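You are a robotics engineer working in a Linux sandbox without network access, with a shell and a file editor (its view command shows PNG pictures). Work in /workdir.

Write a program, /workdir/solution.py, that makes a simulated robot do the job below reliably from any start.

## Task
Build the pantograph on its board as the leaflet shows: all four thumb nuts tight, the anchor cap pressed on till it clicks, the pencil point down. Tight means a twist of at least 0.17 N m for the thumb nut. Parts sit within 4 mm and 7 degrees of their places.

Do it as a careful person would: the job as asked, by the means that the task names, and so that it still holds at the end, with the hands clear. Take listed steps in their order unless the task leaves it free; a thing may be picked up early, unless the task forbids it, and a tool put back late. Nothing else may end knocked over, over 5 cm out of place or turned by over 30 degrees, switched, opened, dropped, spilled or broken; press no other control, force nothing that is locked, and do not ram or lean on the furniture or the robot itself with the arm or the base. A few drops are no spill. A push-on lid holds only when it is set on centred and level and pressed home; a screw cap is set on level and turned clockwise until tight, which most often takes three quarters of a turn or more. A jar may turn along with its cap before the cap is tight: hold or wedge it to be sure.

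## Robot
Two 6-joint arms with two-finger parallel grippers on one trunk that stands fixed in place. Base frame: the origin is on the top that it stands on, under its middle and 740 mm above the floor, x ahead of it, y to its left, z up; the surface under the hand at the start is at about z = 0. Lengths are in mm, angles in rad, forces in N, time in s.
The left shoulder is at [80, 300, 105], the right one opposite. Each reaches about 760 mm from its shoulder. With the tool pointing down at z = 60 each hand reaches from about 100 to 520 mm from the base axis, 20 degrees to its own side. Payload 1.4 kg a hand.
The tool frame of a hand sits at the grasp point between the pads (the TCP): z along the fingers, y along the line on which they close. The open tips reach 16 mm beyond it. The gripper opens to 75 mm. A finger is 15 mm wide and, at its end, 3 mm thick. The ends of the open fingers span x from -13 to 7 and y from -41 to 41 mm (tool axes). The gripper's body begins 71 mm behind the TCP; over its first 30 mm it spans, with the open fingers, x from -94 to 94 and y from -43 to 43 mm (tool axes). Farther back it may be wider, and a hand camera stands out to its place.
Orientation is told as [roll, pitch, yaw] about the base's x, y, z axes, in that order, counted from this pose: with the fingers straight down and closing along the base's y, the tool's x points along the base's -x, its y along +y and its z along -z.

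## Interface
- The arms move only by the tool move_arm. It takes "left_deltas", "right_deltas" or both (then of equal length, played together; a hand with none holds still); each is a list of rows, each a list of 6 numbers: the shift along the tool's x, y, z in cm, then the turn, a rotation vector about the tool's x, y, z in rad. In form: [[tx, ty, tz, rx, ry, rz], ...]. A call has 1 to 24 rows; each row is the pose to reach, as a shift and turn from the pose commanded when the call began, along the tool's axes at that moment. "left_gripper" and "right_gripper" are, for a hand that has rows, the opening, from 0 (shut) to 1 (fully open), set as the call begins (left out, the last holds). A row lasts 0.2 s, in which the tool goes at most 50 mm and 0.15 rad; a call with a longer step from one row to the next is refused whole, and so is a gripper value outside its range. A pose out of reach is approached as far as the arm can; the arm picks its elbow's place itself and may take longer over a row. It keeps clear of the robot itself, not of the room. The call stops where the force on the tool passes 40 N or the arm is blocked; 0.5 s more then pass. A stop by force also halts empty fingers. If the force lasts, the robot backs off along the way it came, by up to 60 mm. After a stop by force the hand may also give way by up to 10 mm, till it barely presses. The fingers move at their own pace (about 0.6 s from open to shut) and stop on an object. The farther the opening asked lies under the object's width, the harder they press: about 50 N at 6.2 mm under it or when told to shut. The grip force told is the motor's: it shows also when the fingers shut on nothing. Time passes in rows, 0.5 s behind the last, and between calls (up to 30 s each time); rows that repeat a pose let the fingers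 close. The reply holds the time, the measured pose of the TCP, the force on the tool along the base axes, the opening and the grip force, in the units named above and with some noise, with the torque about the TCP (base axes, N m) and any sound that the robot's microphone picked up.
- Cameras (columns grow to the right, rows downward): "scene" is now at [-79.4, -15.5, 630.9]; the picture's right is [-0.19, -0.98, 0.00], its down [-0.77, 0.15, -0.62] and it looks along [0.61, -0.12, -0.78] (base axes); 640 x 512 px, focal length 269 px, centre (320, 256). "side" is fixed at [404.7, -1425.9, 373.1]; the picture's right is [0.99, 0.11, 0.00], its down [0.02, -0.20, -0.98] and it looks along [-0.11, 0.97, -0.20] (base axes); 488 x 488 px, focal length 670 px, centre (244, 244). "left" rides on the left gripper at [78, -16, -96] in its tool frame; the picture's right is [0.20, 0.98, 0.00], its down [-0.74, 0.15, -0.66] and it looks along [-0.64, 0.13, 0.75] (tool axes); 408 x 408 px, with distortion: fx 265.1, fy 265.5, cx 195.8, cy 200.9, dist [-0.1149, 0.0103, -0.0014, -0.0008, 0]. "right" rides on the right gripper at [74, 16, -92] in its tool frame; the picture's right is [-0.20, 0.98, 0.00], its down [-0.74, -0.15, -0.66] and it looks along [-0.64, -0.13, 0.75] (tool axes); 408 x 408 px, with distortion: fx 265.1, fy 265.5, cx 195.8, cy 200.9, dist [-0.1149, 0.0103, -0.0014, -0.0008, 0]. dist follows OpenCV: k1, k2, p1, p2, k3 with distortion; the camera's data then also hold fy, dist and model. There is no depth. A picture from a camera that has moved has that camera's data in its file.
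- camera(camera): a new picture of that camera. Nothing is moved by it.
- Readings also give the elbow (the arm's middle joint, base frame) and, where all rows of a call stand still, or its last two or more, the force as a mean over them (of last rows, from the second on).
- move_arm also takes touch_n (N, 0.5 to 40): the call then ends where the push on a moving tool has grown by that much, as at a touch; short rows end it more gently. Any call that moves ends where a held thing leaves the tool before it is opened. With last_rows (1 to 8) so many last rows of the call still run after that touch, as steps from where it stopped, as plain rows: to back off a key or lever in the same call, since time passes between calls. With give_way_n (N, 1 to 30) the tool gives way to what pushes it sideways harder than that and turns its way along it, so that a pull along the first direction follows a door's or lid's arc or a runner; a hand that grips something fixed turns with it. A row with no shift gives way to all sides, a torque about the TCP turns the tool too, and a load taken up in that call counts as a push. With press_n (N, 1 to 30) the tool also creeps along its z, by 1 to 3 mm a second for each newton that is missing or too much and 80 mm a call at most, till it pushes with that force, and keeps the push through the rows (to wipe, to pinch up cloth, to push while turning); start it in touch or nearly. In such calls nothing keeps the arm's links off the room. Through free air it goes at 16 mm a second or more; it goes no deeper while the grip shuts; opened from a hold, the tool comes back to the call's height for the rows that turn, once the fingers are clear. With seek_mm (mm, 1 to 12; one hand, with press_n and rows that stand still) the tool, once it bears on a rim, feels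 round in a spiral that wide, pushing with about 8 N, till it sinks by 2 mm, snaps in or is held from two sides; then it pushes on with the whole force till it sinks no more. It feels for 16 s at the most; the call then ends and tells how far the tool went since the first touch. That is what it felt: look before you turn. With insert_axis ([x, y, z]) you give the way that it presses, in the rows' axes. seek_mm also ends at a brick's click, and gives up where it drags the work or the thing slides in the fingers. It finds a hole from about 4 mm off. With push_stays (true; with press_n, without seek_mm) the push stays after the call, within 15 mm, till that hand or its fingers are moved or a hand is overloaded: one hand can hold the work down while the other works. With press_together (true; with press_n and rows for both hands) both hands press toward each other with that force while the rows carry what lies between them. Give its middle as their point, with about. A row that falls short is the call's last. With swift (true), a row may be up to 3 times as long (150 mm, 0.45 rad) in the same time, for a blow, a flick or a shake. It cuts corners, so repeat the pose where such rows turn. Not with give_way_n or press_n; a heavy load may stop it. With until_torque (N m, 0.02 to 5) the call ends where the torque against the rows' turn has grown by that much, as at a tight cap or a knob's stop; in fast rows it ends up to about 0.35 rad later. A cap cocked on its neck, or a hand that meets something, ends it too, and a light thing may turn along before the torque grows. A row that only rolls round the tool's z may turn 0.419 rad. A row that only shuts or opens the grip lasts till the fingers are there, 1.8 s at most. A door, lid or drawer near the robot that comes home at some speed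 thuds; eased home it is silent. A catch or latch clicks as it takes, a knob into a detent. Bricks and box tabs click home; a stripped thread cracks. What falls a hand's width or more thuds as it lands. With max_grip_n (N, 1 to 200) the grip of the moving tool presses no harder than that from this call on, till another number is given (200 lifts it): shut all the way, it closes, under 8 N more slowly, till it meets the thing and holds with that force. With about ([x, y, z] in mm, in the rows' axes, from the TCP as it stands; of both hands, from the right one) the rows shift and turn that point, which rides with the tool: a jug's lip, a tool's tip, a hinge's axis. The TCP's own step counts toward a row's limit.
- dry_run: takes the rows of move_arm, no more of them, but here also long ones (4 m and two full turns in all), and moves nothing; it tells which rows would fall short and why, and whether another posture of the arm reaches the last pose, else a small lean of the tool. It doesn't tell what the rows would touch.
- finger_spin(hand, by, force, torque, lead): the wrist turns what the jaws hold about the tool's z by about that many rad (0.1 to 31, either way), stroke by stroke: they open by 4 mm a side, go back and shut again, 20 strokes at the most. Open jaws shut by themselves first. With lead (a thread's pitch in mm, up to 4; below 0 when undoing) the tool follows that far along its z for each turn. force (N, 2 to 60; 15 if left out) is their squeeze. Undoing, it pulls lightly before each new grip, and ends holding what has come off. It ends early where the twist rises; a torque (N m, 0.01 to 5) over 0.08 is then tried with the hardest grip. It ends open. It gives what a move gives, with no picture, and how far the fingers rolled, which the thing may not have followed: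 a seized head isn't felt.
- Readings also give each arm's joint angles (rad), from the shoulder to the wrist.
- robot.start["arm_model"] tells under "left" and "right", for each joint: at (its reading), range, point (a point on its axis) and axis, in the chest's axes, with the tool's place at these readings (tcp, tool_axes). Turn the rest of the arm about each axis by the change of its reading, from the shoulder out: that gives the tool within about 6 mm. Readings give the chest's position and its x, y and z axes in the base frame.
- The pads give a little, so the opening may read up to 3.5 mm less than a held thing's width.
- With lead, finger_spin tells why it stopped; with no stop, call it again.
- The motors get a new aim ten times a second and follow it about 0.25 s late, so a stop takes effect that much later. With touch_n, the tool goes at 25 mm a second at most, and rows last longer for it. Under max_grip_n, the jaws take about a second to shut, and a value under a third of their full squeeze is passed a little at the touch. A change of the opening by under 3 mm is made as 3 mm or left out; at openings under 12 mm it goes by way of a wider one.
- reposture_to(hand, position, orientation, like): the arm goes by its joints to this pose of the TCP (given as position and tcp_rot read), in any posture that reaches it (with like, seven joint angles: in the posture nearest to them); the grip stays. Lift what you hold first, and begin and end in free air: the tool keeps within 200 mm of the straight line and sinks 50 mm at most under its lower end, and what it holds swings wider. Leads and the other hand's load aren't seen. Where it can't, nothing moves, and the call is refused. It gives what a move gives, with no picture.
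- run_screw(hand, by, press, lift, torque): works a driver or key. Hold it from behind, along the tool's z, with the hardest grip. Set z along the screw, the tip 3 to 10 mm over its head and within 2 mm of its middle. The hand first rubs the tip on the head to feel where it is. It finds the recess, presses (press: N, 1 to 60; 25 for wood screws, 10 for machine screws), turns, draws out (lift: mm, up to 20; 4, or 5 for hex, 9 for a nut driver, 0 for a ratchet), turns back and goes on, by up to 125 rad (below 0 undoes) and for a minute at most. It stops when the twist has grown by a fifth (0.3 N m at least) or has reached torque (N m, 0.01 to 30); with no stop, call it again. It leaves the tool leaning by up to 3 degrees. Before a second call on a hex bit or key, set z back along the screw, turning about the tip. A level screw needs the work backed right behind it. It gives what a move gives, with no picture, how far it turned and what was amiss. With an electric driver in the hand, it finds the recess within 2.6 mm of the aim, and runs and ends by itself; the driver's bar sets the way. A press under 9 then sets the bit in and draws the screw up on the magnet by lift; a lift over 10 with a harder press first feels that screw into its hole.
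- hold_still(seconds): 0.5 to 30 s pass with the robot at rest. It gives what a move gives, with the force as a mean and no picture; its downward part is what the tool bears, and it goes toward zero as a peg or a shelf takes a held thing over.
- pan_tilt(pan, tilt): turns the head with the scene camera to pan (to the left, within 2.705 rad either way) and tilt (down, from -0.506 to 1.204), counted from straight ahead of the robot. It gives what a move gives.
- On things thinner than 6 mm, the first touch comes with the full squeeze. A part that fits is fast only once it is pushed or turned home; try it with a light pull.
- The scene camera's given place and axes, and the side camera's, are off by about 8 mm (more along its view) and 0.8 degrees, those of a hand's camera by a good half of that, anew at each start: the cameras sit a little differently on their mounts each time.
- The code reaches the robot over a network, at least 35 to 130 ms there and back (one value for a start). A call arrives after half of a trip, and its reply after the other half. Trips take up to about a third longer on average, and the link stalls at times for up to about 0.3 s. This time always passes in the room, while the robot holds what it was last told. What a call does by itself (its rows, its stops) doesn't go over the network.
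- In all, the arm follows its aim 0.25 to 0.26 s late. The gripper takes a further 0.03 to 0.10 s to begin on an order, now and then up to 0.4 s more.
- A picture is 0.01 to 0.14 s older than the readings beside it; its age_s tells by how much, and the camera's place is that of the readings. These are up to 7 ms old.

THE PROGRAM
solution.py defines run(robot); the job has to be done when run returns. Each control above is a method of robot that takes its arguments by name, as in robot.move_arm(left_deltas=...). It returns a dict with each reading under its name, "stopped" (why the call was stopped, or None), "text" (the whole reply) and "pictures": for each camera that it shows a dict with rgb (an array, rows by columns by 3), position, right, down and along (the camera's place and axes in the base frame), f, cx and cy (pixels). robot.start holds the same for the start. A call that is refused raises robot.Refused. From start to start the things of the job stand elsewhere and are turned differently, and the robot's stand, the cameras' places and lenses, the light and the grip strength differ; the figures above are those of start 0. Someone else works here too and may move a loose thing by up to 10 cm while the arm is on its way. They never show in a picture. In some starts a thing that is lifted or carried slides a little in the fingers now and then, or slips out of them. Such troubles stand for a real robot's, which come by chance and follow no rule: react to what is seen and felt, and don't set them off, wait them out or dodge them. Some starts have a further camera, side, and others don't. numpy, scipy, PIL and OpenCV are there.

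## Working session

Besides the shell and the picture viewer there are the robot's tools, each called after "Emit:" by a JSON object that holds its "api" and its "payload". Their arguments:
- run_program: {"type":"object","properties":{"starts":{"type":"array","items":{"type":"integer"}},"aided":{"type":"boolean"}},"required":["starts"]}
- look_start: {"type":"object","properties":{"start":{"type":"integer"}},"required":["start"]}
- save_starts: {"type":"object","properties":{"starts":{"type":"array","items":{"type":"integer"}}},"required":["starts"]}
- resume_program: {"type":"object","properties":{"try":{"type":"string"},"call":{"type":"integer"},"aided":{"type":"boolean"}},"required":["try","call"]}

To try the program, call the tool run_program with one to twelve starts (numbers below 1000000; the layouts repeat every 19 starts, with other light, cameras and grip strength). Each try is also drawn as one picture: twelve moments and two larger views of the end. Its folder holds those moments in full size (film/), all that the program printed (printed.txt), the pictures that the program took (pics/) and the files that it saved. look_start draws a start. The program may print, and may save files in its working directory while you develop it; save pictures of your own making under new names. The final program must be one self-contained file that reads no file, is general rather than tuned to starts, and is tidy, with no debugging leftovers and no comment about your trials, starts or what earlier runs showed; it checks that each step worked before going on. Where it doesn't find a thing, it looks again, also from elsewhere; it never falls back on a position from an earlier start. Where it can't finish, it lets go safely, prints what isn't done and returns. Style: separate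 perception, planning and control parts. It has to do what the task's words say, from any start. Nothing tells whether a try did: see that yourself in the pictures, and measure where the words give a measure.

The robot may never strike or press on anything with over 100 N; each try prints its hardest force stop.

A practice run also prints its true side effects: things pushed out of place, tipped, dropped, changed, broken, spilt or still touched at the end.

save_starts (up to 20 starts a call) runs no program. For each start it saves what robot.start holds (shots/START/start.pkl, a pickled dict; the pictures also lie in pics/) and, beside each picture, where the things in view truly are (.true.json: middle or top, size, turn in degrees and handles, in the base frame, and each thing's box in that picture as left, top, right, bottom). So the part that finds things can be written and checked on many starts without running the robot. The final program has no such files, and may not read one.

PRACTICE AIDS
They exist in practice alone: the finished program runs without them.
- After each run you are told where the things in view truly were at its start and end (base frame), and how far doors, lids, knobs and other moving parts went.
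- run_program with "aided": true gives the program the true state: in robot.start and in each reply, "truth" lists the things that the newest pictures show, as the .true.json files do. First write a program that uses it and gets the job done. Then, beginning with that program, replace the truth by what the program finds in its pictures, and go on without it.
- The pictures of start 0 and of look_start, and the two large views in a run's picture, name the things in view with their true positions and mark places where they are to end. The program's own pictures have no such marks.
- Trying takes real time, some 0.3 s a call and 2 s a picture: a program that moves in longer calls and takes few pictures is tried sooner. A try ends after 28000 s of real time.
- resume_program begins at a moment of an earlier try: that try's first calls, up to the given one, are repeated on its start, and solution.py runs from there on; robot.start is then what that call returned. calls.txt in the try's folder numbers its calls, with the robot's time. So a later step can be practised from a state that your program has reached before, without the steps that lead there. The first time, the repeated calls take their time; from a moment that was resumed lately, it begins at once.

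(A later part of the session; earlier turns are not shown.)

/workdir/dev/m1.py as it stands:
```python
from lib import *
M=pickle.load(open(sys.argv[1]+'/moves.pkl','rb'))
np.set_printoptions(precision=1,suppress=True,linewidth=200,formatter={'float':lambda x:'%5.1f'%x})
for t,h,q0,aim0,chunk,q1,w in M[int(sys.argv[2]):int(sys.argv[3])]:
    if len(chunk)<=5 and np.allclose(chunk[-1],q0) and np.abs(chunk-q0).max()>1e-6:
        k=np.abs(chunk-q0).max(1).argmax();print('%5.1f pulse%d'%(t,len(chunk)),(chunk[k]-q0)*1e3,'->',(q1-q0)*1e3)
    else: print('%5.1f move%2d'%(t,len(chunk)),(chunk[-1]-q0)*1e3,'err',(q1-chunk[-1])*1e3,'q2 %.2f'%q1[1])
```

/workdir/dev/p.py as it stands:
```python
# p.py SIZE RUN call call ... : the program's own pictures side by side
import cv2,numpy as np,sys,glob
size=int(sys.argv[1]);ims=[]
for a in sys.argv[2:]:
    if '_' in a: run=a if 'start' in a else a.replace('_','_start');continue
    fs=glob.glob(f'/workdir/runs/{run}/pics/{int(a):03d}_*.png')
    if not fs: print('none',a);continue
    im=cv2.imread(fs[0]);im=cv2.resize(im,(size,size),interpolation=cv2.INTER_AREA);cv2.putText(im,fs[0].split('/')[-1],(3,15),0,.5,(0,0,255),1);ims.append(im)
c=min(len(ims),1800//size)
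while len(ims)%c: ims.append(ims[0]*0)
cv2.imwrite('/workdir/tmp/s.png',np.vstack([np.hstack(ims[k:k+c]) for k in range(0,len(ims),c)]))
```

View /workdir/tmp/s.png

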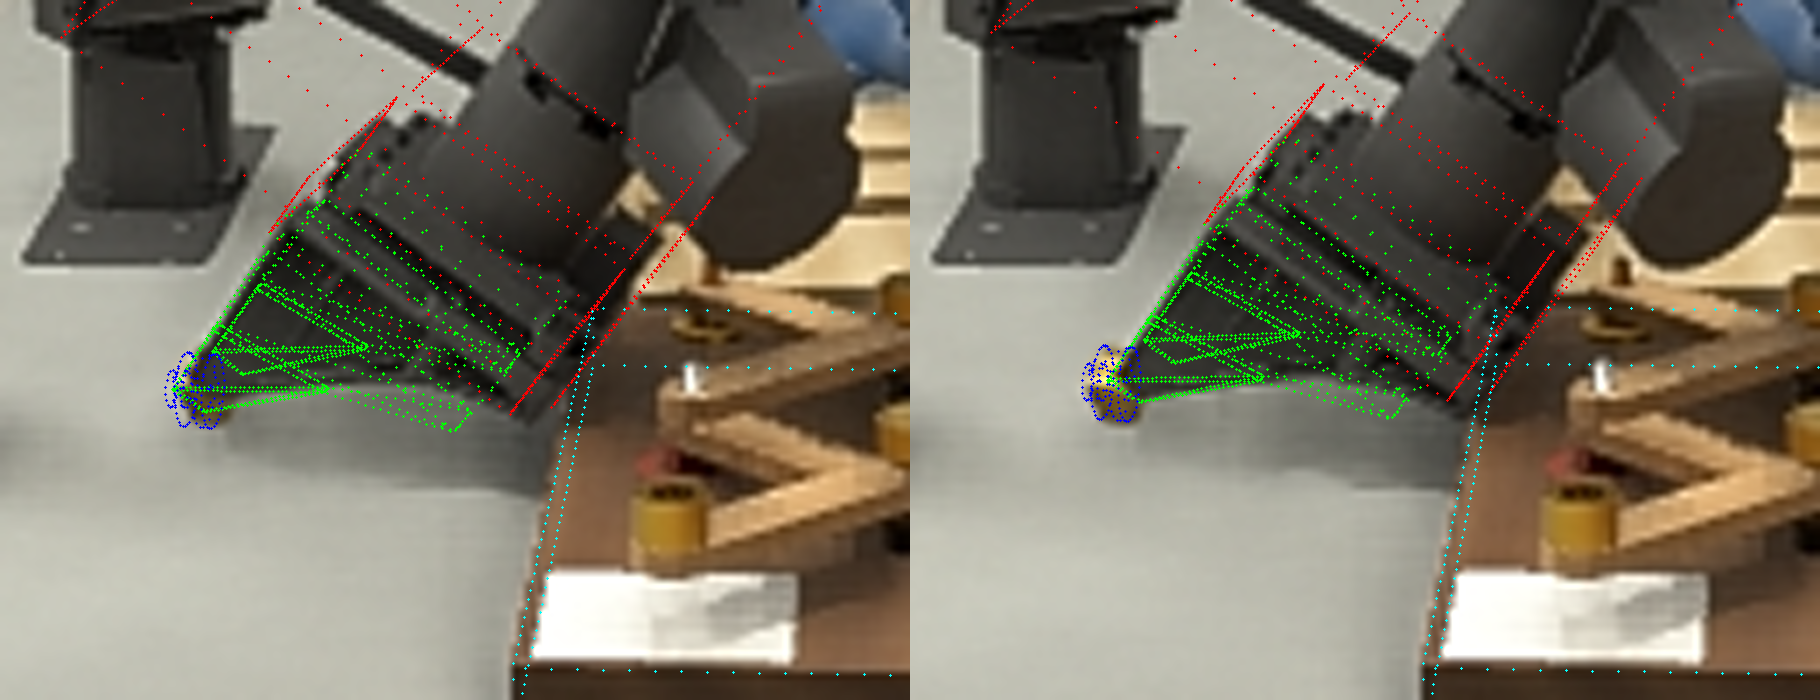

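```bash
cd /workdir
sed -n 69,250p src/e_finding.py; f=$(ls runs/051_start1003/pics | grep scene.png | sort -n | tail -1); echo $f; python - <<EOF
import cv2
im=cv2.imread('/workdir/runs/051_start1003/pics/$f')
cv2.imwrite('/workdir/tmp/s.png',cv2.resize(im[190:300,180:400],None,fx=6,fy=6,interpolation=cv2.INTER_CUBIC))
EOF
```

```text
class Colours:
    """Tells for each pixel of a view how much it looks like each material, from -0.5 to 1."""

    def __init__(self, view):
        self.view, world = view, view.world
        self.blocked = view.hidden | view.cover([body for body in world.bodies if body.known and body.name in
                                                 ('stand', 'leaflet')], 2) | self.arms()
        tones = view.tones - self.grey()
        self.distances = {name: self.distance(tones - mean, sigma) for name, (mean, sigma) in COLOURS.items()}

    def distance(self, difference, sigma):
        """How unlike a material the pixels are. A channel that is clipped may truly be as much brighter as suits it."""
        misfit, axes = difference / sigma @ WHITENING, TONE_OF_RGB.T / sigma @ WHITENING
        some = self.view.clipped.any(-1)
        least, free, more = misfit[some], self.view.clipped[some], np.zeros((some.sum(), 3))
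        for k in [0, 1, 2] * 6:
            more[:, k] = np.maximum(more[:, k] - (least + more @ axes) @ axes[k] / (axes[k] @ axes[k]), 0) * free[:, k]
        misfit[some] += more @ axes
        return np.square(misfit).sum(-1) / 2 + np.log(sigma).sum()

    def arms(self):
        view, mask = self.view, np.zeros(self.view.image.shape[:2], np.uint8)
        for hand, arm in view.world.arms.items():
            if not view.camera.rides_on(arm):
                balls = [(*place_of(pose), radius) for pose, radius in zip(links(hand, arm.joints), LINK_RADII)]
                balls += [(*carry(arm.tool(), (0, 0, -95)), 105), (*carry(arm.tool(), (0, 0, 0)), 48)]
                for ball in np.vstack([np.linspace(a, b, 10) for a, b in zip(balls, balls[1:])]):
                    point = carry(inverse(view.world.pose(view.camera)), ball[:3])
                    if point[2] > max(ball[3], 0.4 * np.linalg.norm(point)):
                        radius = view.focal[0] * ball[3] * np.linalg.norm(point) ** 0.5 / point[2] ** 1.5
                        cv2.circle(mask, view.project(point).round().astype(int).tolist(), int(radius), 1, -1)
        return mask > 0

    def grey(self):
        """The tone that the table has in this picture, judged from the surfaces that are known."""
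        view = self.view
        pixels = np.argwhere(~self.blocked[::8, ::8]) * 8
        rays = view.rays(pixels[:, ::-1].astype(float))
        depth, _, material = view.cast(rays, view.placed())
        x, y, _ = carry(view.world.pose(view.camera), rays * depth[:, None]).T
        far = 450 if all(body.known for body in view.world.bodies if 'board' in body.name) else 165
        names = np.array(MATERIALS)[material]
        sure = np.isin(names, ('walnut', 'pine')) | ((names == 'table') & (x > 0) & (x < far) & (np.abs(y) < 420))
        if sure.sum() < 20:
            names[:], sure[:] = 'table', True
        index = tuple(pixels[sure].T)
        greys, true = view.tones[index] - [COLOURS[name][0] for name in names[sure]], ~view.clipped[index].any(-1)
        return np.r_[np.median(greys[:, 0]), np.median(greys[true | (true.sum() < 10), 1:], 0)]

    def evidence(self, *names):
        own, other = (np.min([distance for name, distance in self.distances.items() if (name in names) == wanted], 0)
                      for wanted in (True, False))
        return np.where(self.blocked, 0, np.clip((other - own) / 1.5, -0.5, 1)).astype(np.float32)

    def unexplained(self, part):
        """The evidence for each of a part's colours, less what other known things account for. The socket is always
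        left in for a bar, since it tells which one that is."""
        found = {}
        for colour in part.kind.colours:
            others = [body for body in self.view.world.bodies if body.known and body is not part
                      and not (colour == 'brass' and part.kind.is_bar and body.name == 'socket bar')]
            alike = [MATERIALS.index(name) for name in [colour] + LOOK_ALIKES.get(colour, [])]
            evidence = self.evidence(colour)
            unsure = {'brass': self.view.glare, 'beech': self.view.clipped.any(-1)}.get(colour, False)
            evidence[unsure & (evidence < 0)] = 0
            found[colour] = np.where(self.view.cover(others, 2, alike), np.minimum(evidence, -0.1), evidence)
        return found


def likeness(view, evidence, part, pose):
    """How well the part, in a pose from the camera, covers its colours in the view and nothing else: 1 at best, and
    not a number where the view cannot tell."""
    reach = 2 * int(6 * view.focal[0] / max(np.linalg.norm(place_of(pose)), 100)) + 1
    whole, scores = view.silhouette([(solid, pose) for solid in part.solids], 0), []
    if whole.sum() < 8:
        return np.nan
    rays = view.rays(np.argwhere(whole)[:, ::-1].astype(float))
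    depth, _, material = view.cast(rays, [(part, pose)])
    free = view.cast(rays, view.placed(but=part))[0] > depth - 3
    for colour, image in evidence.items():
        own, mask = material == MATERIALS.index(colour), np.zeros(whole.shape, np.uint8)
        mask[whole] = own
        values = image[whole][own & free]
        if np.count_nonzero(values) > max(8, 0.3 * own.sum()):
            close = image[cv2.dilate(mask, np.ones((reach, reach))) > 0]
            scores.append(values.sum() / max(np.maximum(close, 0).sum(), np.abs(values).sum()))
    return np.mean(scores) if scores else np.nan


def end_patches(part):
    """Spots on a bar near its two ends, spots beyond them, and spots where a socket would stand."""
    half = part.solids[0].vertices[:, 0].max()
    spots = (5, BAR_THICKNESS, half - 35), (5, BAR_THICKNESS, half + 30), (8, SOCKET_TOP - 3, half - BAR_WIDTH / 2)
    return np.array([ring(radius, z, 8, (side * x, 0)) for radius, z, x in spots for side in (-1, 1)])


def ends_seen(view, evidence, part, pose):
    """Tells bars apart by their length and their socket: for each end patch, 1 if the view agrees, -1 if not, and 0 if
    it cannot tell."""
    if not part.kind.is_bar:
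        return np.ones(6)
    pixels = view.project(carry(pose, end_patches(part)))
    wood, brass = (evidence[colour][view.index(pixels)] * view.inside(pixels) for colour in ('beech', 'brass'))
    values = np.r_[np.where(brass > 0, brass, wood)[:2], wood[2:4], brass[4:]]
    wanted = np.array([1, 1, -1, -1, -1, 1 if part.name == 'socket bar' else -1])
    there, absent = values.mean(1) > 0.4, values.mean(1) < np.where(wanted > 0, -0.25, 0)
    return np.where((values != 0).all(1), (1 * there - absent) * wanted, 0)


def plausibility(view, evidence, part, pose):
    """The likeness, less for a bar whose ends are not seen, and none for one that is another bar."""
    ends = ends_seen(view, evidence, part, pose)
    return likeness(view, evidence, part, pose) * (0.6 + 0.4 * ends.mean()) * (ends.min() >= 0)


def face_seen(view, part, pose):
    """Tells the two faces of a nut or of the cap apart. A nut's flat face is evenly lit and the one with the collar is
    not; the cap's open end has a dark middle. From -1 to 1 as the view disagrees or agrees with the pose; 0 if it
    cannot tell."""
    facing, is_nut = unit(place_of(inverse(pose)) - part.kind.middle)[2], part.name == 'thumb nut'
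    radii = (5, 6, 7, 8, 9) if is_nut else (0.5, 1.5, 2.5, 5, 6)
    heights = (NUT_COLLAR - 1.5, NUT_HEIGHT) if is_nut else (0, CAP_HEIGHT - 2.5)
    points = np.vstack([ring(radius, heights[int(facing > 0)]) for radius in radii])
    spots, out = carry(pose, points), np.hypot(*points[:, :2].T)
    pixels = view.project(spots)
    free = view.shows(pixels) & (view.cast(unit(spots), view.placed(but=part))[0] > np.linalg.norm(spots, axis=1) - 1)
    if abs(facing) < (0.5 if is_nut else 0.3) or free.mean() < 0.95 or view.glare[view.index(pixels)].mean() > 0.3:
        return 0.0
    soft = cv2.GaussianBlur(view.tones[..., 0], (0, 0), 0.8)
    lightness = cv2.remap(soft, pixels[None].astype(np.float32), None, cv2.INTER_LINEAR)[0]
    if is_nut:
        smooth = np.c_[points[:, :2], np.ones(len(points)), out]
        underside = np.log(np.std(lightness - smooth @ np.linalg.lstsq(smooth, lightness, rcond=None)[0]) / 0.05 + 1e-3)
    else:
        underside = (np.percentile(lightness[out > 4], 25) - np.percentile(lightness[out < 4], 15)) / 0.1 - 1
    return -np.sign(facing) * np.clip(underside, -1, 1)


def sightings(view, evidence, footprint, height, yaws, cell, count):
    """Lays the evidence flat at a height and gives the best (score, pose) matches of a convex footprint in it."""
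    grid = np.stack([*np.meshgrid(np.arange(-40, 660, cell), np.arange(-620, 700, cell), indexing='ij')], -1)
    points = carry(inverse(view.world.pose(view.camera)) @ shift(0, 0, height), np.pad(grid, ((0, 0), (0, 0), (0, 1))))
    pixels = np.where(points[..., 2:] > 0.3 * np.linalg.norm(points, axis=-1, keepdims=True), view.project(points), -9)
    flat = cv2.remap(evidence, pixels.astype(np.float32), None, cv2.INTER_LINEAR)
    rim = int(np.ceil(9 / cell))
    half = int(np.linalg.norm(footprint[:, :2], axis=1).max() / cell) + rim + 3
    scores = []
    for yaw in yaws:
        shape = np.zeros((2 * half + 1,) * 2, np.uint8)
        corners = (carry(turn(Z * yaw), footprint)[:, 1::-1] / cell + half) * 8
        cv2.fillConvexPoly(shape, cv2.convexHull(corners.round().astype(np.int32)), 1, shift=3)
        inner, outer = (widened(shape, margin).astype(np.uint8) for margin in (1, 1 + rim))
        inside, around = (cv2.filter2D(image, -1, mask / mask.sum(), borderType=cv2.BORDER_CONSTANT)
                          for image, mask in ((flat, shape), (np.maximum(flat, 0), outer - inner)))
        scores.append(inside - 0.8 * around)
    reachable = np.min([apart(grid, arm_base(hand)) for hand in HANDS], 0) < 560
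    score, which, found = np.where(reachable, np.max(scores, 0), -1), np.argmax(scores, 0), []
    for _ in range(count):
        best = np.unravel_index(score.argmax(), score.shape)
        pose = shift(*grid[best], height) @ turn(Z * yaws[which[best]])
        found.append((score[best], pose))
        taken = np.maximum(0.8 * np.ptp(footprint[:, :2], axis=0), 20)
        score[(np.abs((grid - grid[best]) @ pose[:2, :2]) < taken).all(-1)] = -1
    return found


def part_sightings(view, evidence, part, count):
    """The (score, pose) pairs of where a view shows something like the part; each lies on the ray to its middle."""
    kind = part.kind
    footprint = carry(kind.lying(turn(Y * kind.rests[0] * DEG)), kind.solids[0].vertices)
    long = np.ptp(footprint[:, 0]) > 40
    found = sightings(view, np.max(list(evidence.values()), 0), footprint * [1, 0.9, 1] if long else footprint * 0.8,
                      25, np.arange(0, 180, 4 if long else 180) * DEG, 2.5, count)
    return [(score, pose) for score, pose in found if score > (0.12 if long else 0.2)]


def attitudes(kind, yaw):
    """The ways that a part may lie, the usual ones first, each with whether that is a flat and steady one."""
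    if kind.is_bar:
        return [(turn(Z * (yaw + half)), steady) for steady in (True, False) for half in (0, np.pi)[:3 - kind.turns]]
1421_scene.png
```

View /workdir/tmp/s.png

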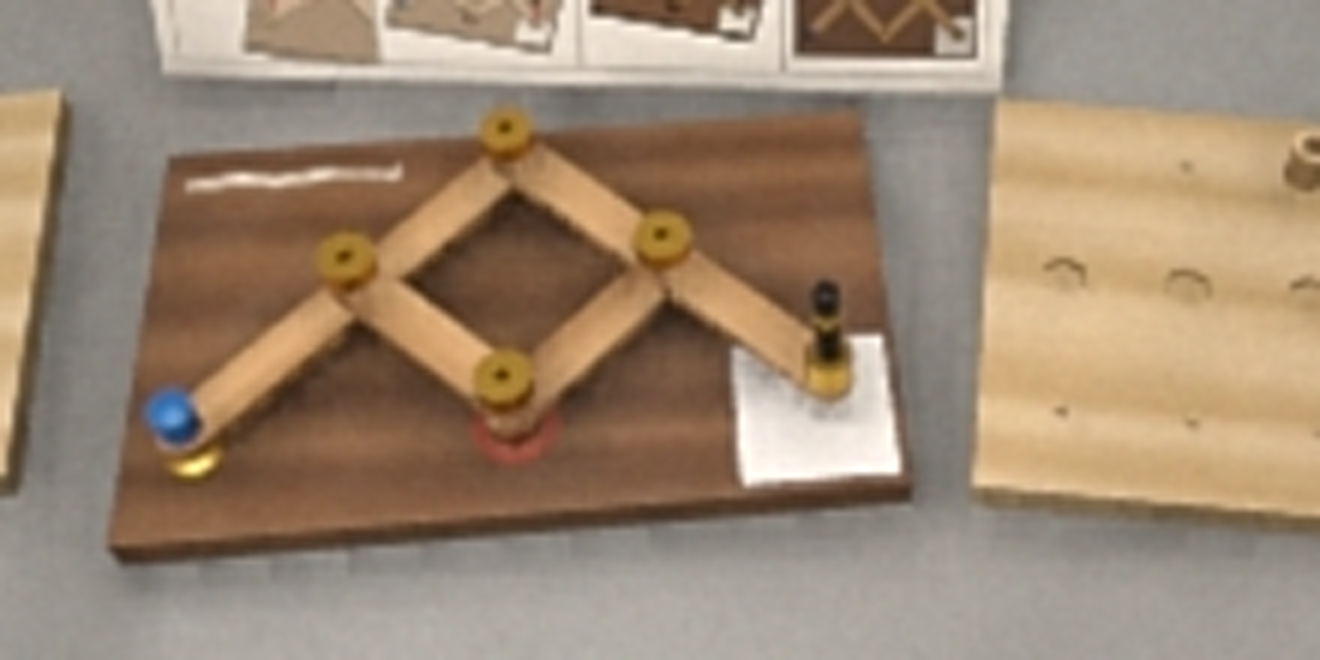

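```bash
cd /workdir && for s in 1007 1008 1011; do echo $s; ls runs/051_start$s/pics | grep scene.png | sort -n | tr '\n' ' '; echo; grep -n "pan_tilt\|reposture" runs/051_start$s/calls.txt | awk '{printf "%s@%s:%s ", $1,$2,substr($4,1,3)}' | sed 's/[0-9]*:\([0-9]*@\)/\1/g' | cut -c1-900; echo; done; ls runs/051_start1011/pics | grep png | sort -n | head -90 | tr '\n' ' '
```

```text
1007
000_scene.png 010_scene.png 115_scene.png 1331_scene.png 
1@0.8:rep 3@4.0:rep 7@16.2:pan 93@170.1:pan 516@905.3:rep 526@919.6:rep 545@942.3:rep 590@1052.5:rep 806@1502.9:rep 816@1518.3:rep 985@1860.9:rep 995@1877.3:rep 1167@2227.2:rep 1177@2243.5:rep 1262@2367.1:pan 

1008
000_scene.png 010_scene.png 1498_scene.png 
1@0.8:rep 3@3.8:rep 7@16.1:pan 565@1076.9:rep 574@1086.6:rep 591@1111.3:rep 835@1552.5:rep 847@1574.3:rep 857@1590.5:rep 1046@1965.3:rep 1056@1983.2:rep 1101@2076.6:rep 1263@2409.0:rep 1273@2425.7:rep 1284@2443.5:rep 1291@2470.5:rep 1327@2557.4:rep 1427@2715.3:pan 

1011
000_scene.png 010_scene.png 189_scene.png 191_scene.png 217_scene.png 219_scene.png 1392_scene.png 
1@0.8:rep 3@3.8:rep 7@16.0:pan 155@310.9:pan 157@313.3:pan 180@384.2:pan 182@386.5:pan 594@1080.8:rep 604@1095.5:rep 611@1107.6:rep 797@1487.2:rep 808@1503.9:rep 817@1519.6:rep 994@1883.8:rep 1005@1902.3:rep 1020@1924.3:rep 1184@2273.3:rep 1195@2291.5:rep 1202@2304.2:rep 1320@2507.9:pan 

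000_left.png 000_right.png 000_scene.png 000_side.png 010_scene.png 013_left.png 015_left.png 021_right.png 024_right.png 027_right.png 030_right.png 033_right.png 035_right.png 037_right.png 040_right.png 044_right.png 048_right.png 057_right.png 060_right.png 071_left.png 073_left.png 076_left.png 077_left.png 081_left.png 085_left.png 087_left.png 091_left.png 095_left.png 097_left.png 099_left.png 101_left.png 106_left.png 111_right.png 113_right.png 121_left.png 123_left.png 125_left.png 128_left.png 132_left.png 135_left.png 138_left.png 140_left.png 142_left.png 144_left.png 148_left.png 156_right.png 159_right.png 162_right.png 164_right.png 166_right.png 168_right.png 170_right.png 178_right.png 183_right.png 189_scene.png 191_scene.png 194_right.png 197_right.png 202_right.png 207_right.png 211_right.png 217_scene.png 219_scene.png 222_right.png 225_right.png 229_right.png 231_right.png 233_right.png 235_right.png 239_right.png 242_right.png 244_right.png 249_right.png 251_right.png 253_right.png 255_right.png 259_right.png 262_right.png 266_right.png 268_right.png 270_right.png 272_right.png 273_right.png 277_right.png 282_right.png 284_right.png 288_right.png 290_right.png 292_right.png 296_right.png 
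```

```bash
cd /workdir && python dev/p.py 300 051_1011 156 159 162 164 166 168 170 178 183 189 194 197 202 207 211 222 225 229 231 233 235 239 242 244 249 251 253 255 259 262 266 268 270 272 273 277
```

```text
(no output)
```

View /workdir/tmp/s.png

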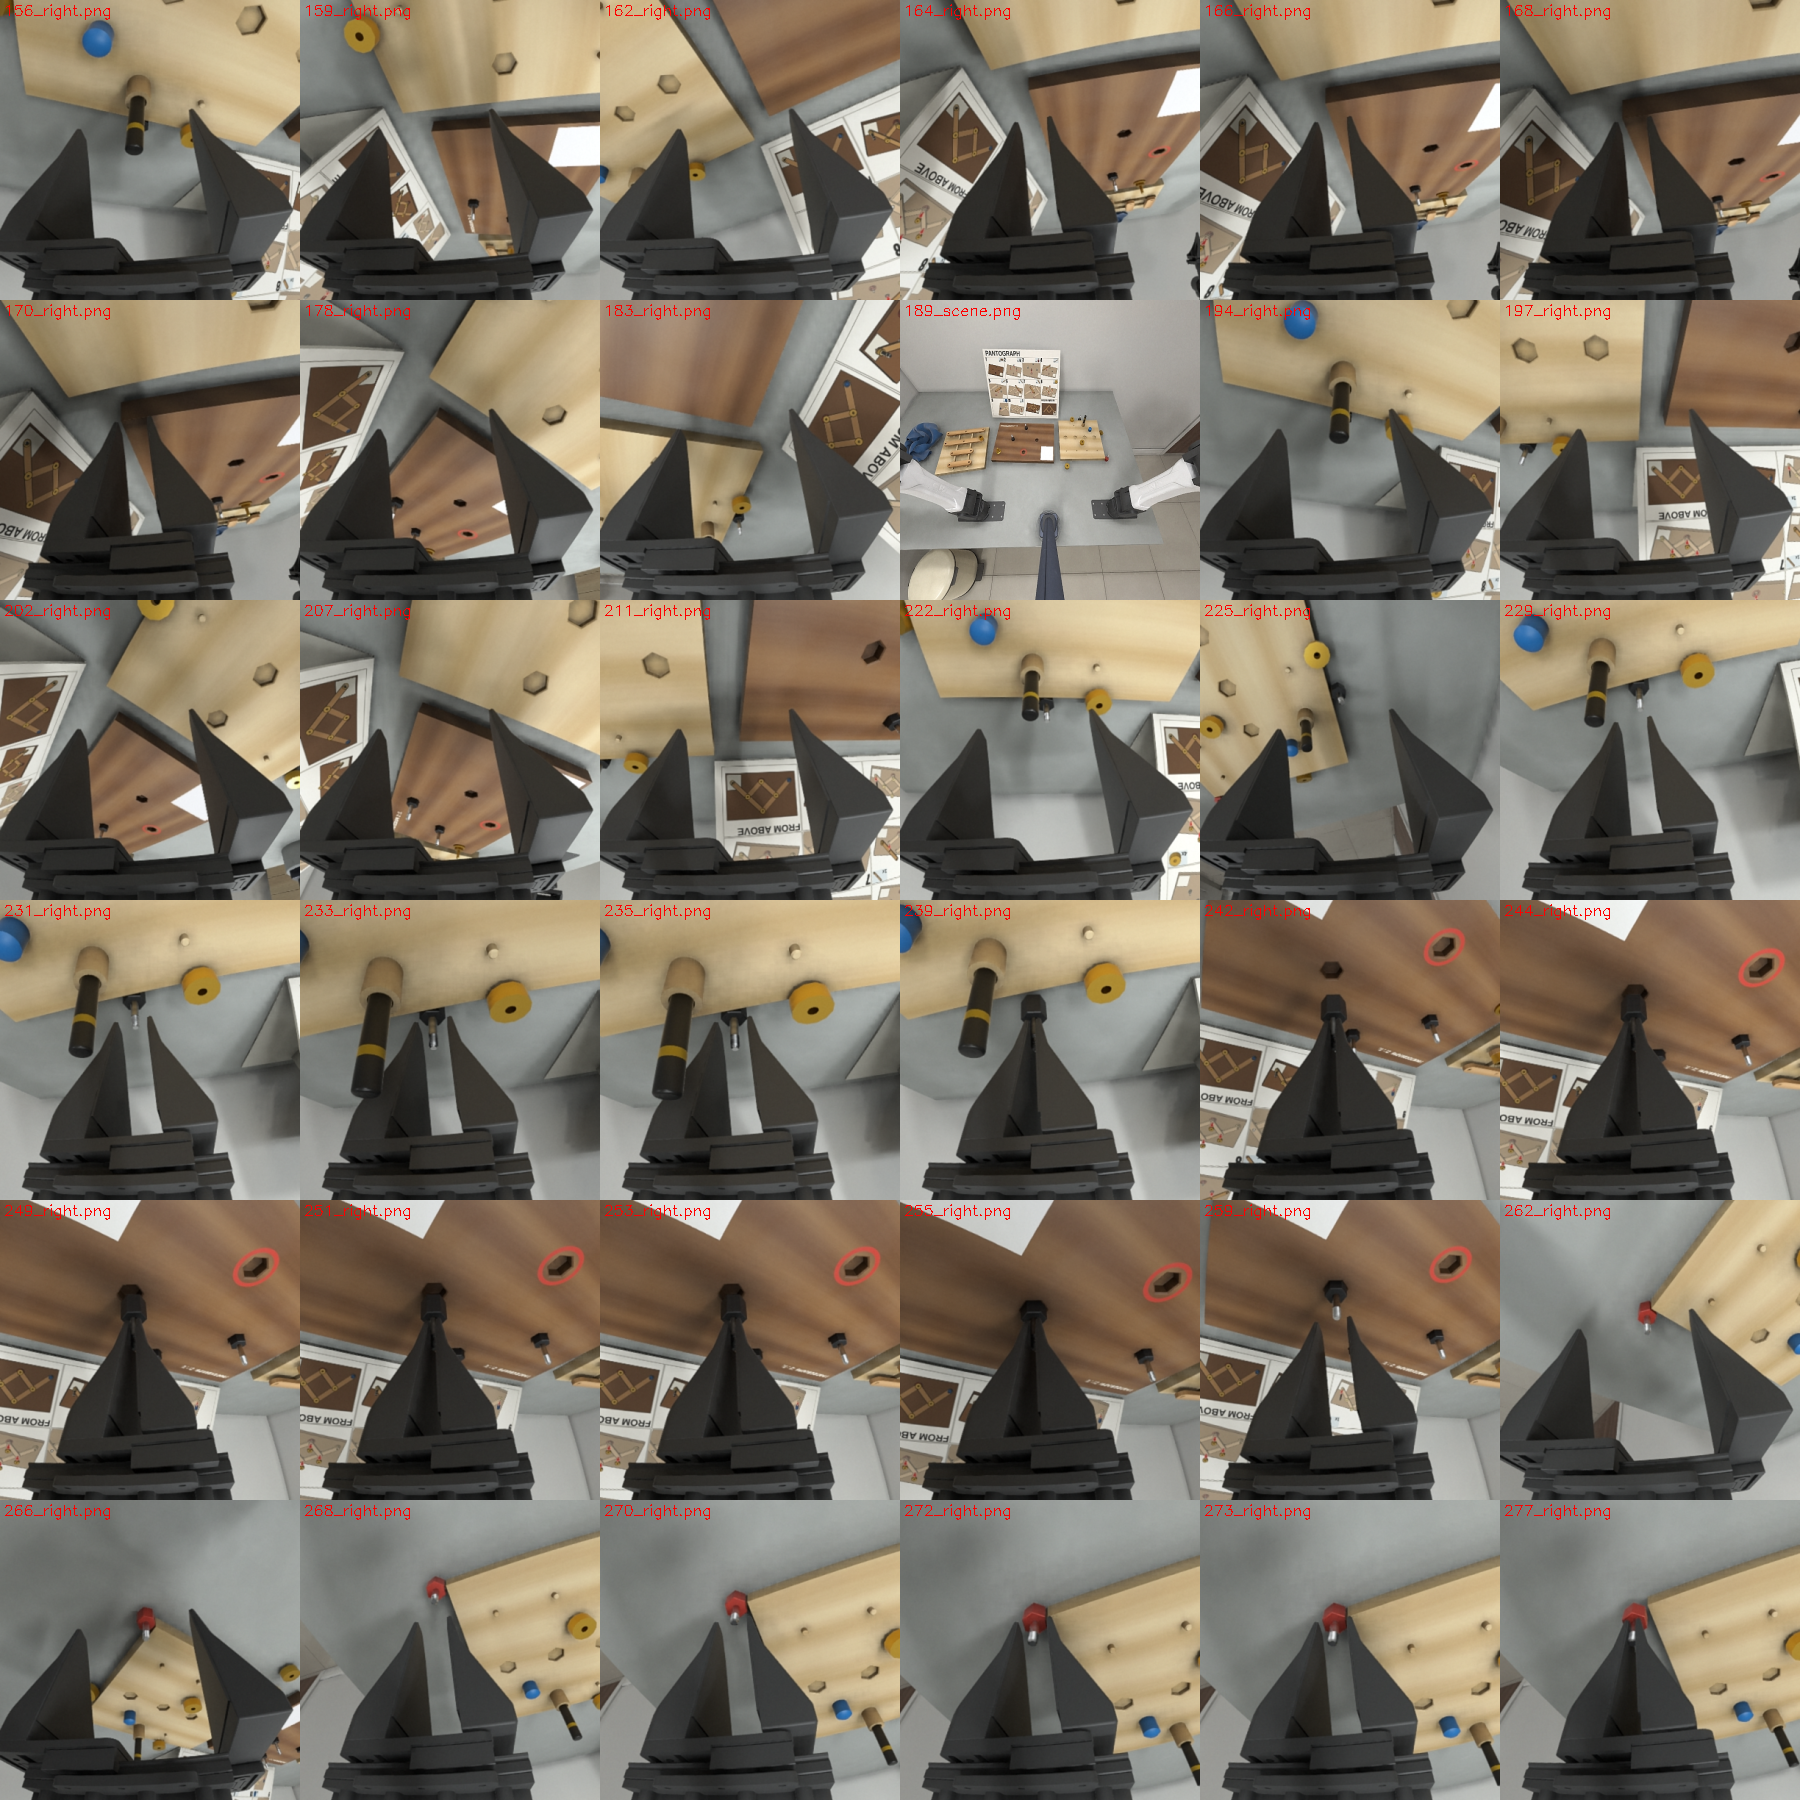

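```bash
cd /workdir && sed -n 250,340p src/e_finding.py; python dev/p.py 225 051_1008 $(ls runs/051_start1008/pics | grep png | sort -n | awk -F_ '$1>24{print $1}' | head -64)
```

```text
        return [(turn(Z * (yaw + half)), steady) for steady in (True, False) for half in (0, np.pi)[:3 - kind.turns]]
    if 0 not in kind.rests:
        return [(turn(Z * (yaw + half)) @ turn(Y * 90 * DEG), steady)
                for steady in (True, False) for half in (0, np.pi)]
    ways = [(turn(Y * tilt * DEG) @ turn(Z * yaw * DEG), True) for tilt in kind.rests if tilt != 90
            for yaw in ((0, 20, 40) if kind.turns else (0,))]
    leaning = [(90, 12, True), (25, 6, False), (52, 8, False), (120, 8, False)]
    return ways + [(turn(Z * 2 * np.pi * k / count) @ turn(Y * tilt * DEG), steady)
                   for tilt, count, steady in leaning for k in range(count)]


def resting_poses(terrain, kind, eye, sighting, attitude):
    """The poses with this attitude, borne by the terrain, whose middle lies on the ray from the eye to a sighting.
    A bar that fits nowhere is taken to lie where it fits best."""
    lying, ray, ways = kind.lying(attitude), place_of(sighting) - eye, []
    least_borne, most_blocked = (0.04, 0.03) if kind.is_bar else (0.3, 0.45)
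    around = terrain.under(place_of(sighting) + np.vstack([ring(radius, 0) for radius in range(0, 49, 8)]))
    for level in np.unique(around[around < 60].round()):
        x, y, _ = eye + ray * (level + carry(lying, kind.middle)[2] - eye[2]) / ray[2]
        pose = shift(x, y, level) @ lying
        skin = carry(pose, kind.skin)
        heights = terrain.under(skin) - level
        borne, blocked = np.mean(np.abs(heights[skin[:, 2] < level + 1.5]) < 1.5), np.mean(heights > 1.5)
        ways.append((max(least_borne - borne, blocked - most_blocked), pose))
    ways.sort(key=lambda way: way[0])
    return [pose for rank, (misfit, pose) in enumerate(ways)
            if misfit < 0 or (kind.is_bar and ways[0][0] >= 0 and rank < 2)]


def sliding(pose, distance, angle, lift=0.02, tilt=1e-4, point=(0, 0, 0)):
    """The covariance, in a body's own axes, of its moving about on a level top."""
    axes = adjoint(shift(*point) @ inverse(pose) @ shift(*place_of(pose)))
    return axes @ spread(distance, distance, lift, tilt, tilt, angle) @ axes.T


class Guess:
    """A way that a part may lie, with its pose counted from a nearby body, and how well views bear it out."""

    def __init__(self, world, part, near, pose, steady):
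        self.part, self.near, self.steady, self.scores, self.ends = part, near, steady, [], np.zeros(6)
        self.first = self.pose = inverse(world.pose(near)) @ pose
        self.covariance = self.doubt(pose)

    def doubt(self, pose):
        kind = self.part.kind
        return sliding(pose, *((5, 0.05) if kind.is_bar else (3, 0.25)),
                       *((0.4, 0.005) if self.steady else (4, 0.1) if kind.is_bar else (2, 0.2)), kind.middle)

    @property
    def score(self):
        standing = self.part.kind.is_pivot and tilt_of(self.first) < 0.1
        lifted = abs(carry(self.pose, self.part.kind.middle)[2] - carry(self.first, self.part.kind.middle)[2])
        return (np.mean(self.scores) + self.steady * (0.06 - 0.02 * np.clip(lifted - 1.5, 0, 5)) + 0.06 * standing
                - 0.5 * (self.ends.min() < 0))

    def test(self, view, evidence):
        """Fits the guess to one more view and scores its outline and its colours; False if it is not in view."""
        frame, covariance = view.pose_of(self.near), self.covariance + spread(*[0.6] * 3, *[0.005] * 3)
        fit = track(view, self.part, frame @ self.pose, covariance)
        if fit.information is None:
            return False
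        self.pose = inverse(frame) @ fit.pose
        self.covariance = np.linalg.inv(np.linalg.inv(covariance) + 0.5 * fit.information)
        self.ends += ends_seen(view, evidence, self.part, fit.pose)
        self.scores.append(0.5 * (fit.quality + np.nan_to_num(likeness(view, evidence, self.part, fit.pose), nan=0.4)))
        if self.part.name in ('thumb nut', 'anchor cap'):
            self.scores[-1] += 0.15 * min(face_seen(view, self.part, fit.pose), 0)
        self.dev = getattr(self, 'dev', []) + [(round(fit.quality, 2), round(float(2 * self.scores[-1] - fit.quality), 2))]  # DEV
        return True

    def settled(self):
        """The fitted pose; for a steady one, with the height and the tilt that it must have."""
        if not self.steady:
            return self.pose
        before, after = (carry(pose, self.part.kind.middle) for pose in (self.first, self.pose))
        turned = turn(Z * yaw_of(self.pose @ inverse(self.first)))
        return shift(*(after - before)[:2]) @ about(before, turned) @ self.first
```

View /workdir/tmp/s.png

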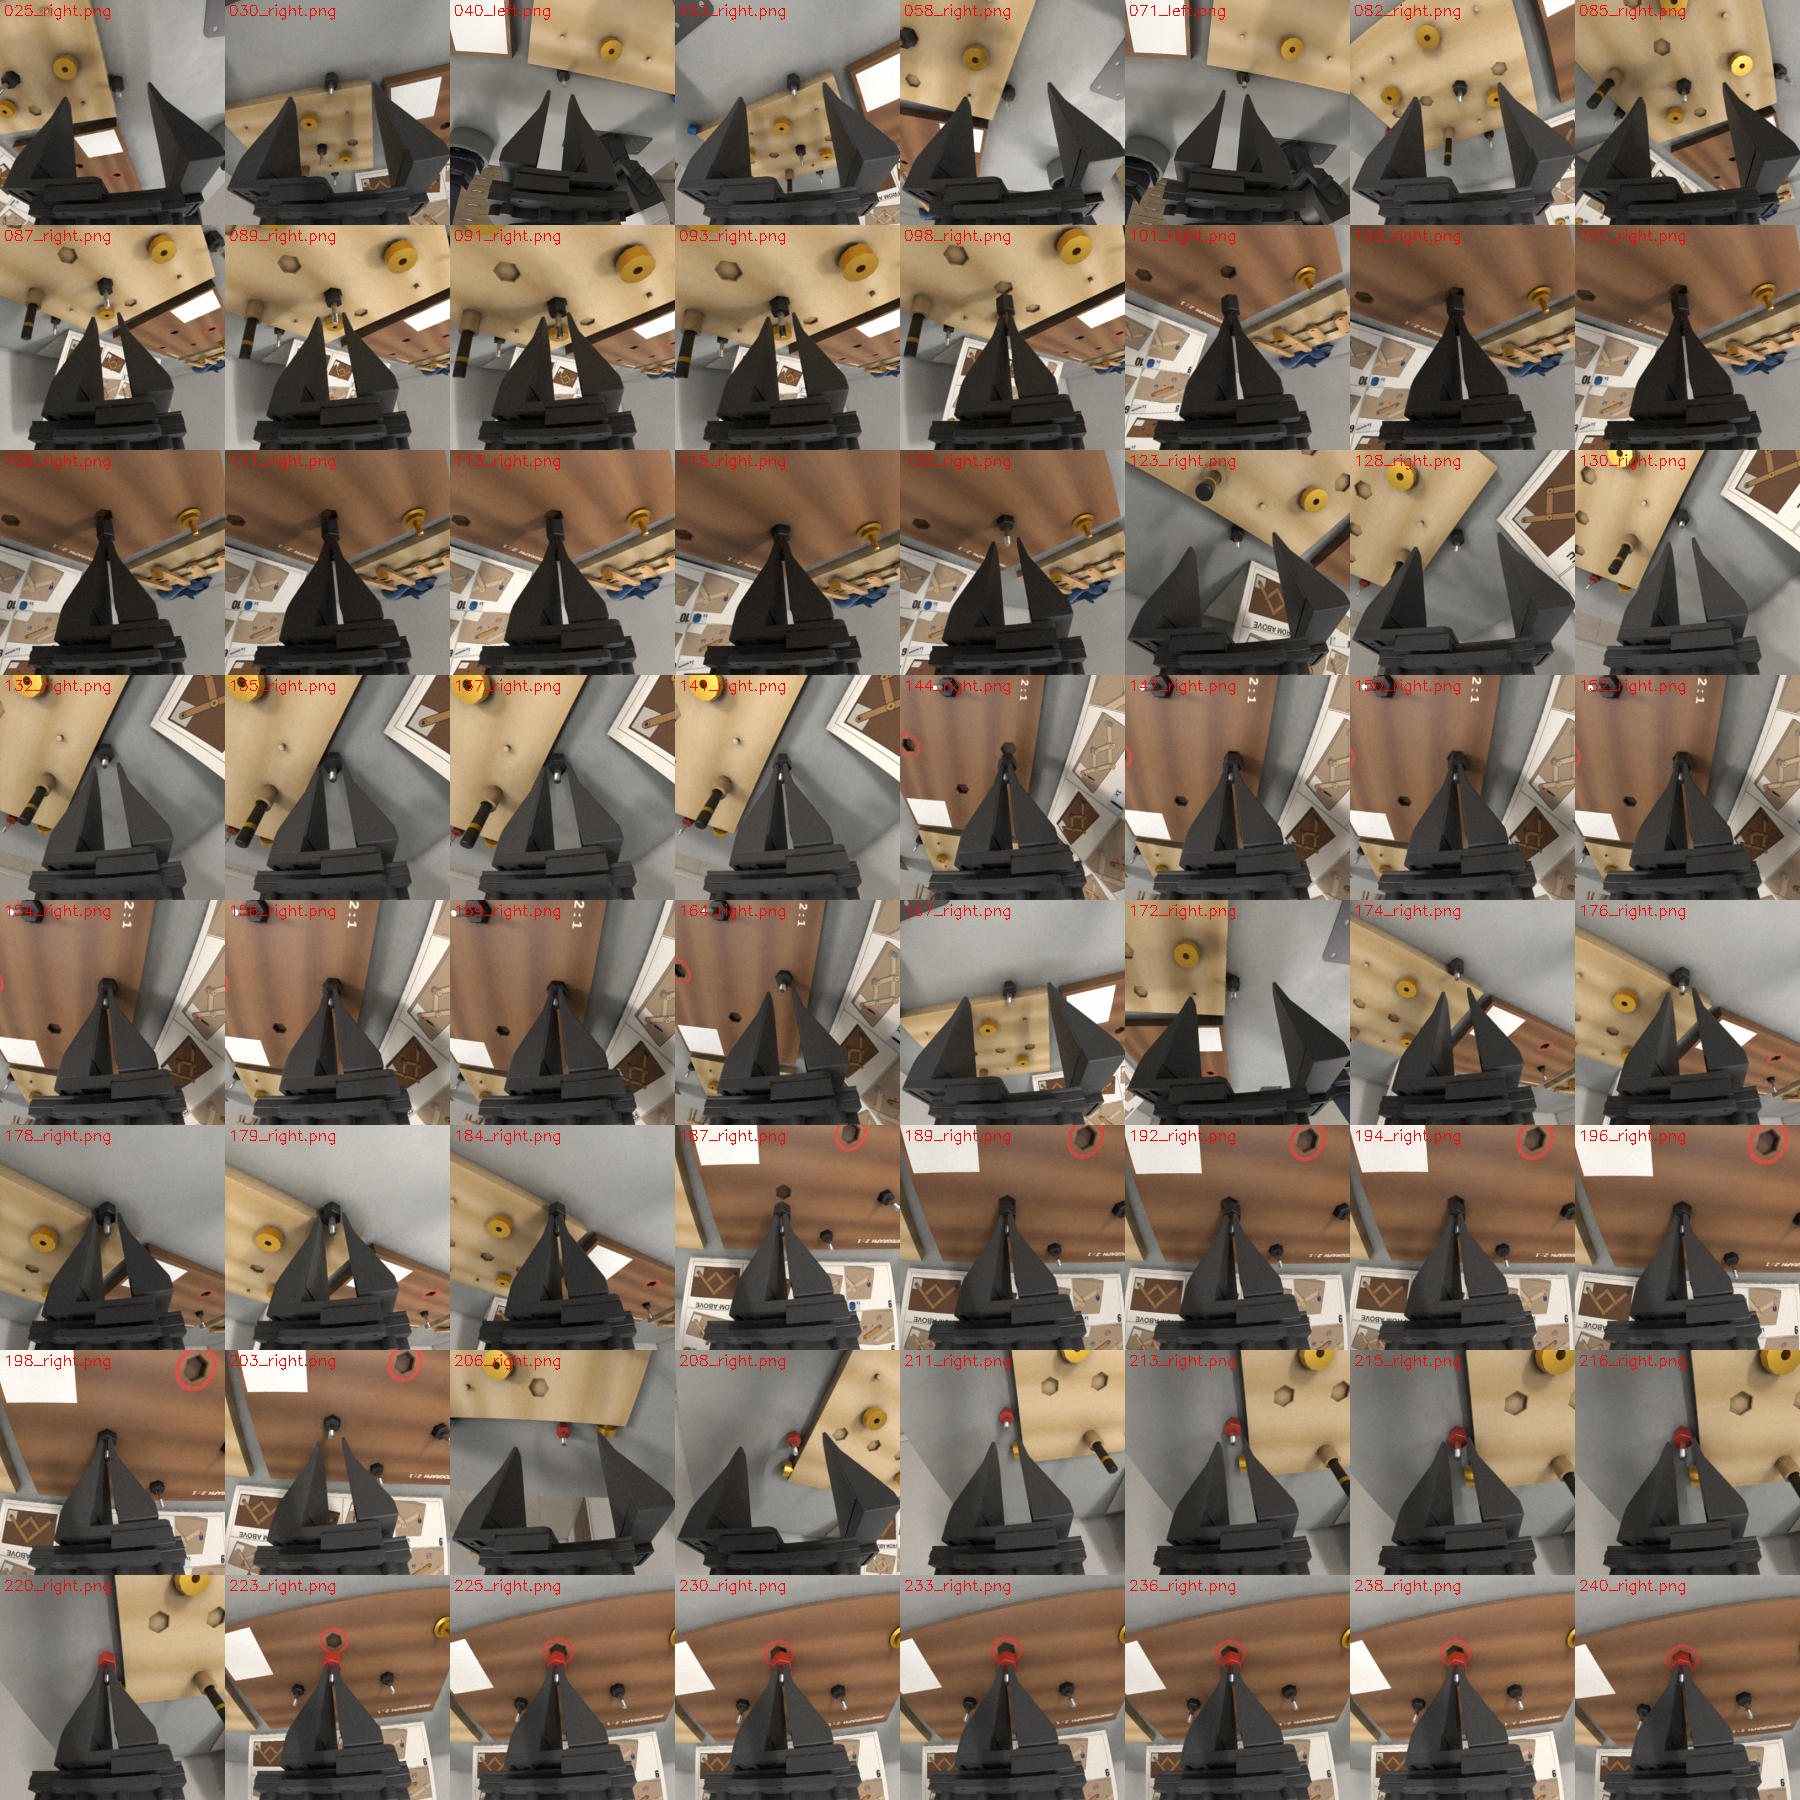

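```bash
cd /workdir && python dev/p.py 300 051_1007 $(ls runs/051_start1007/pics | grep png | sort -n | awk -F_ '$1>84{print $1}' | head -18)
```

```text
(no output)
```

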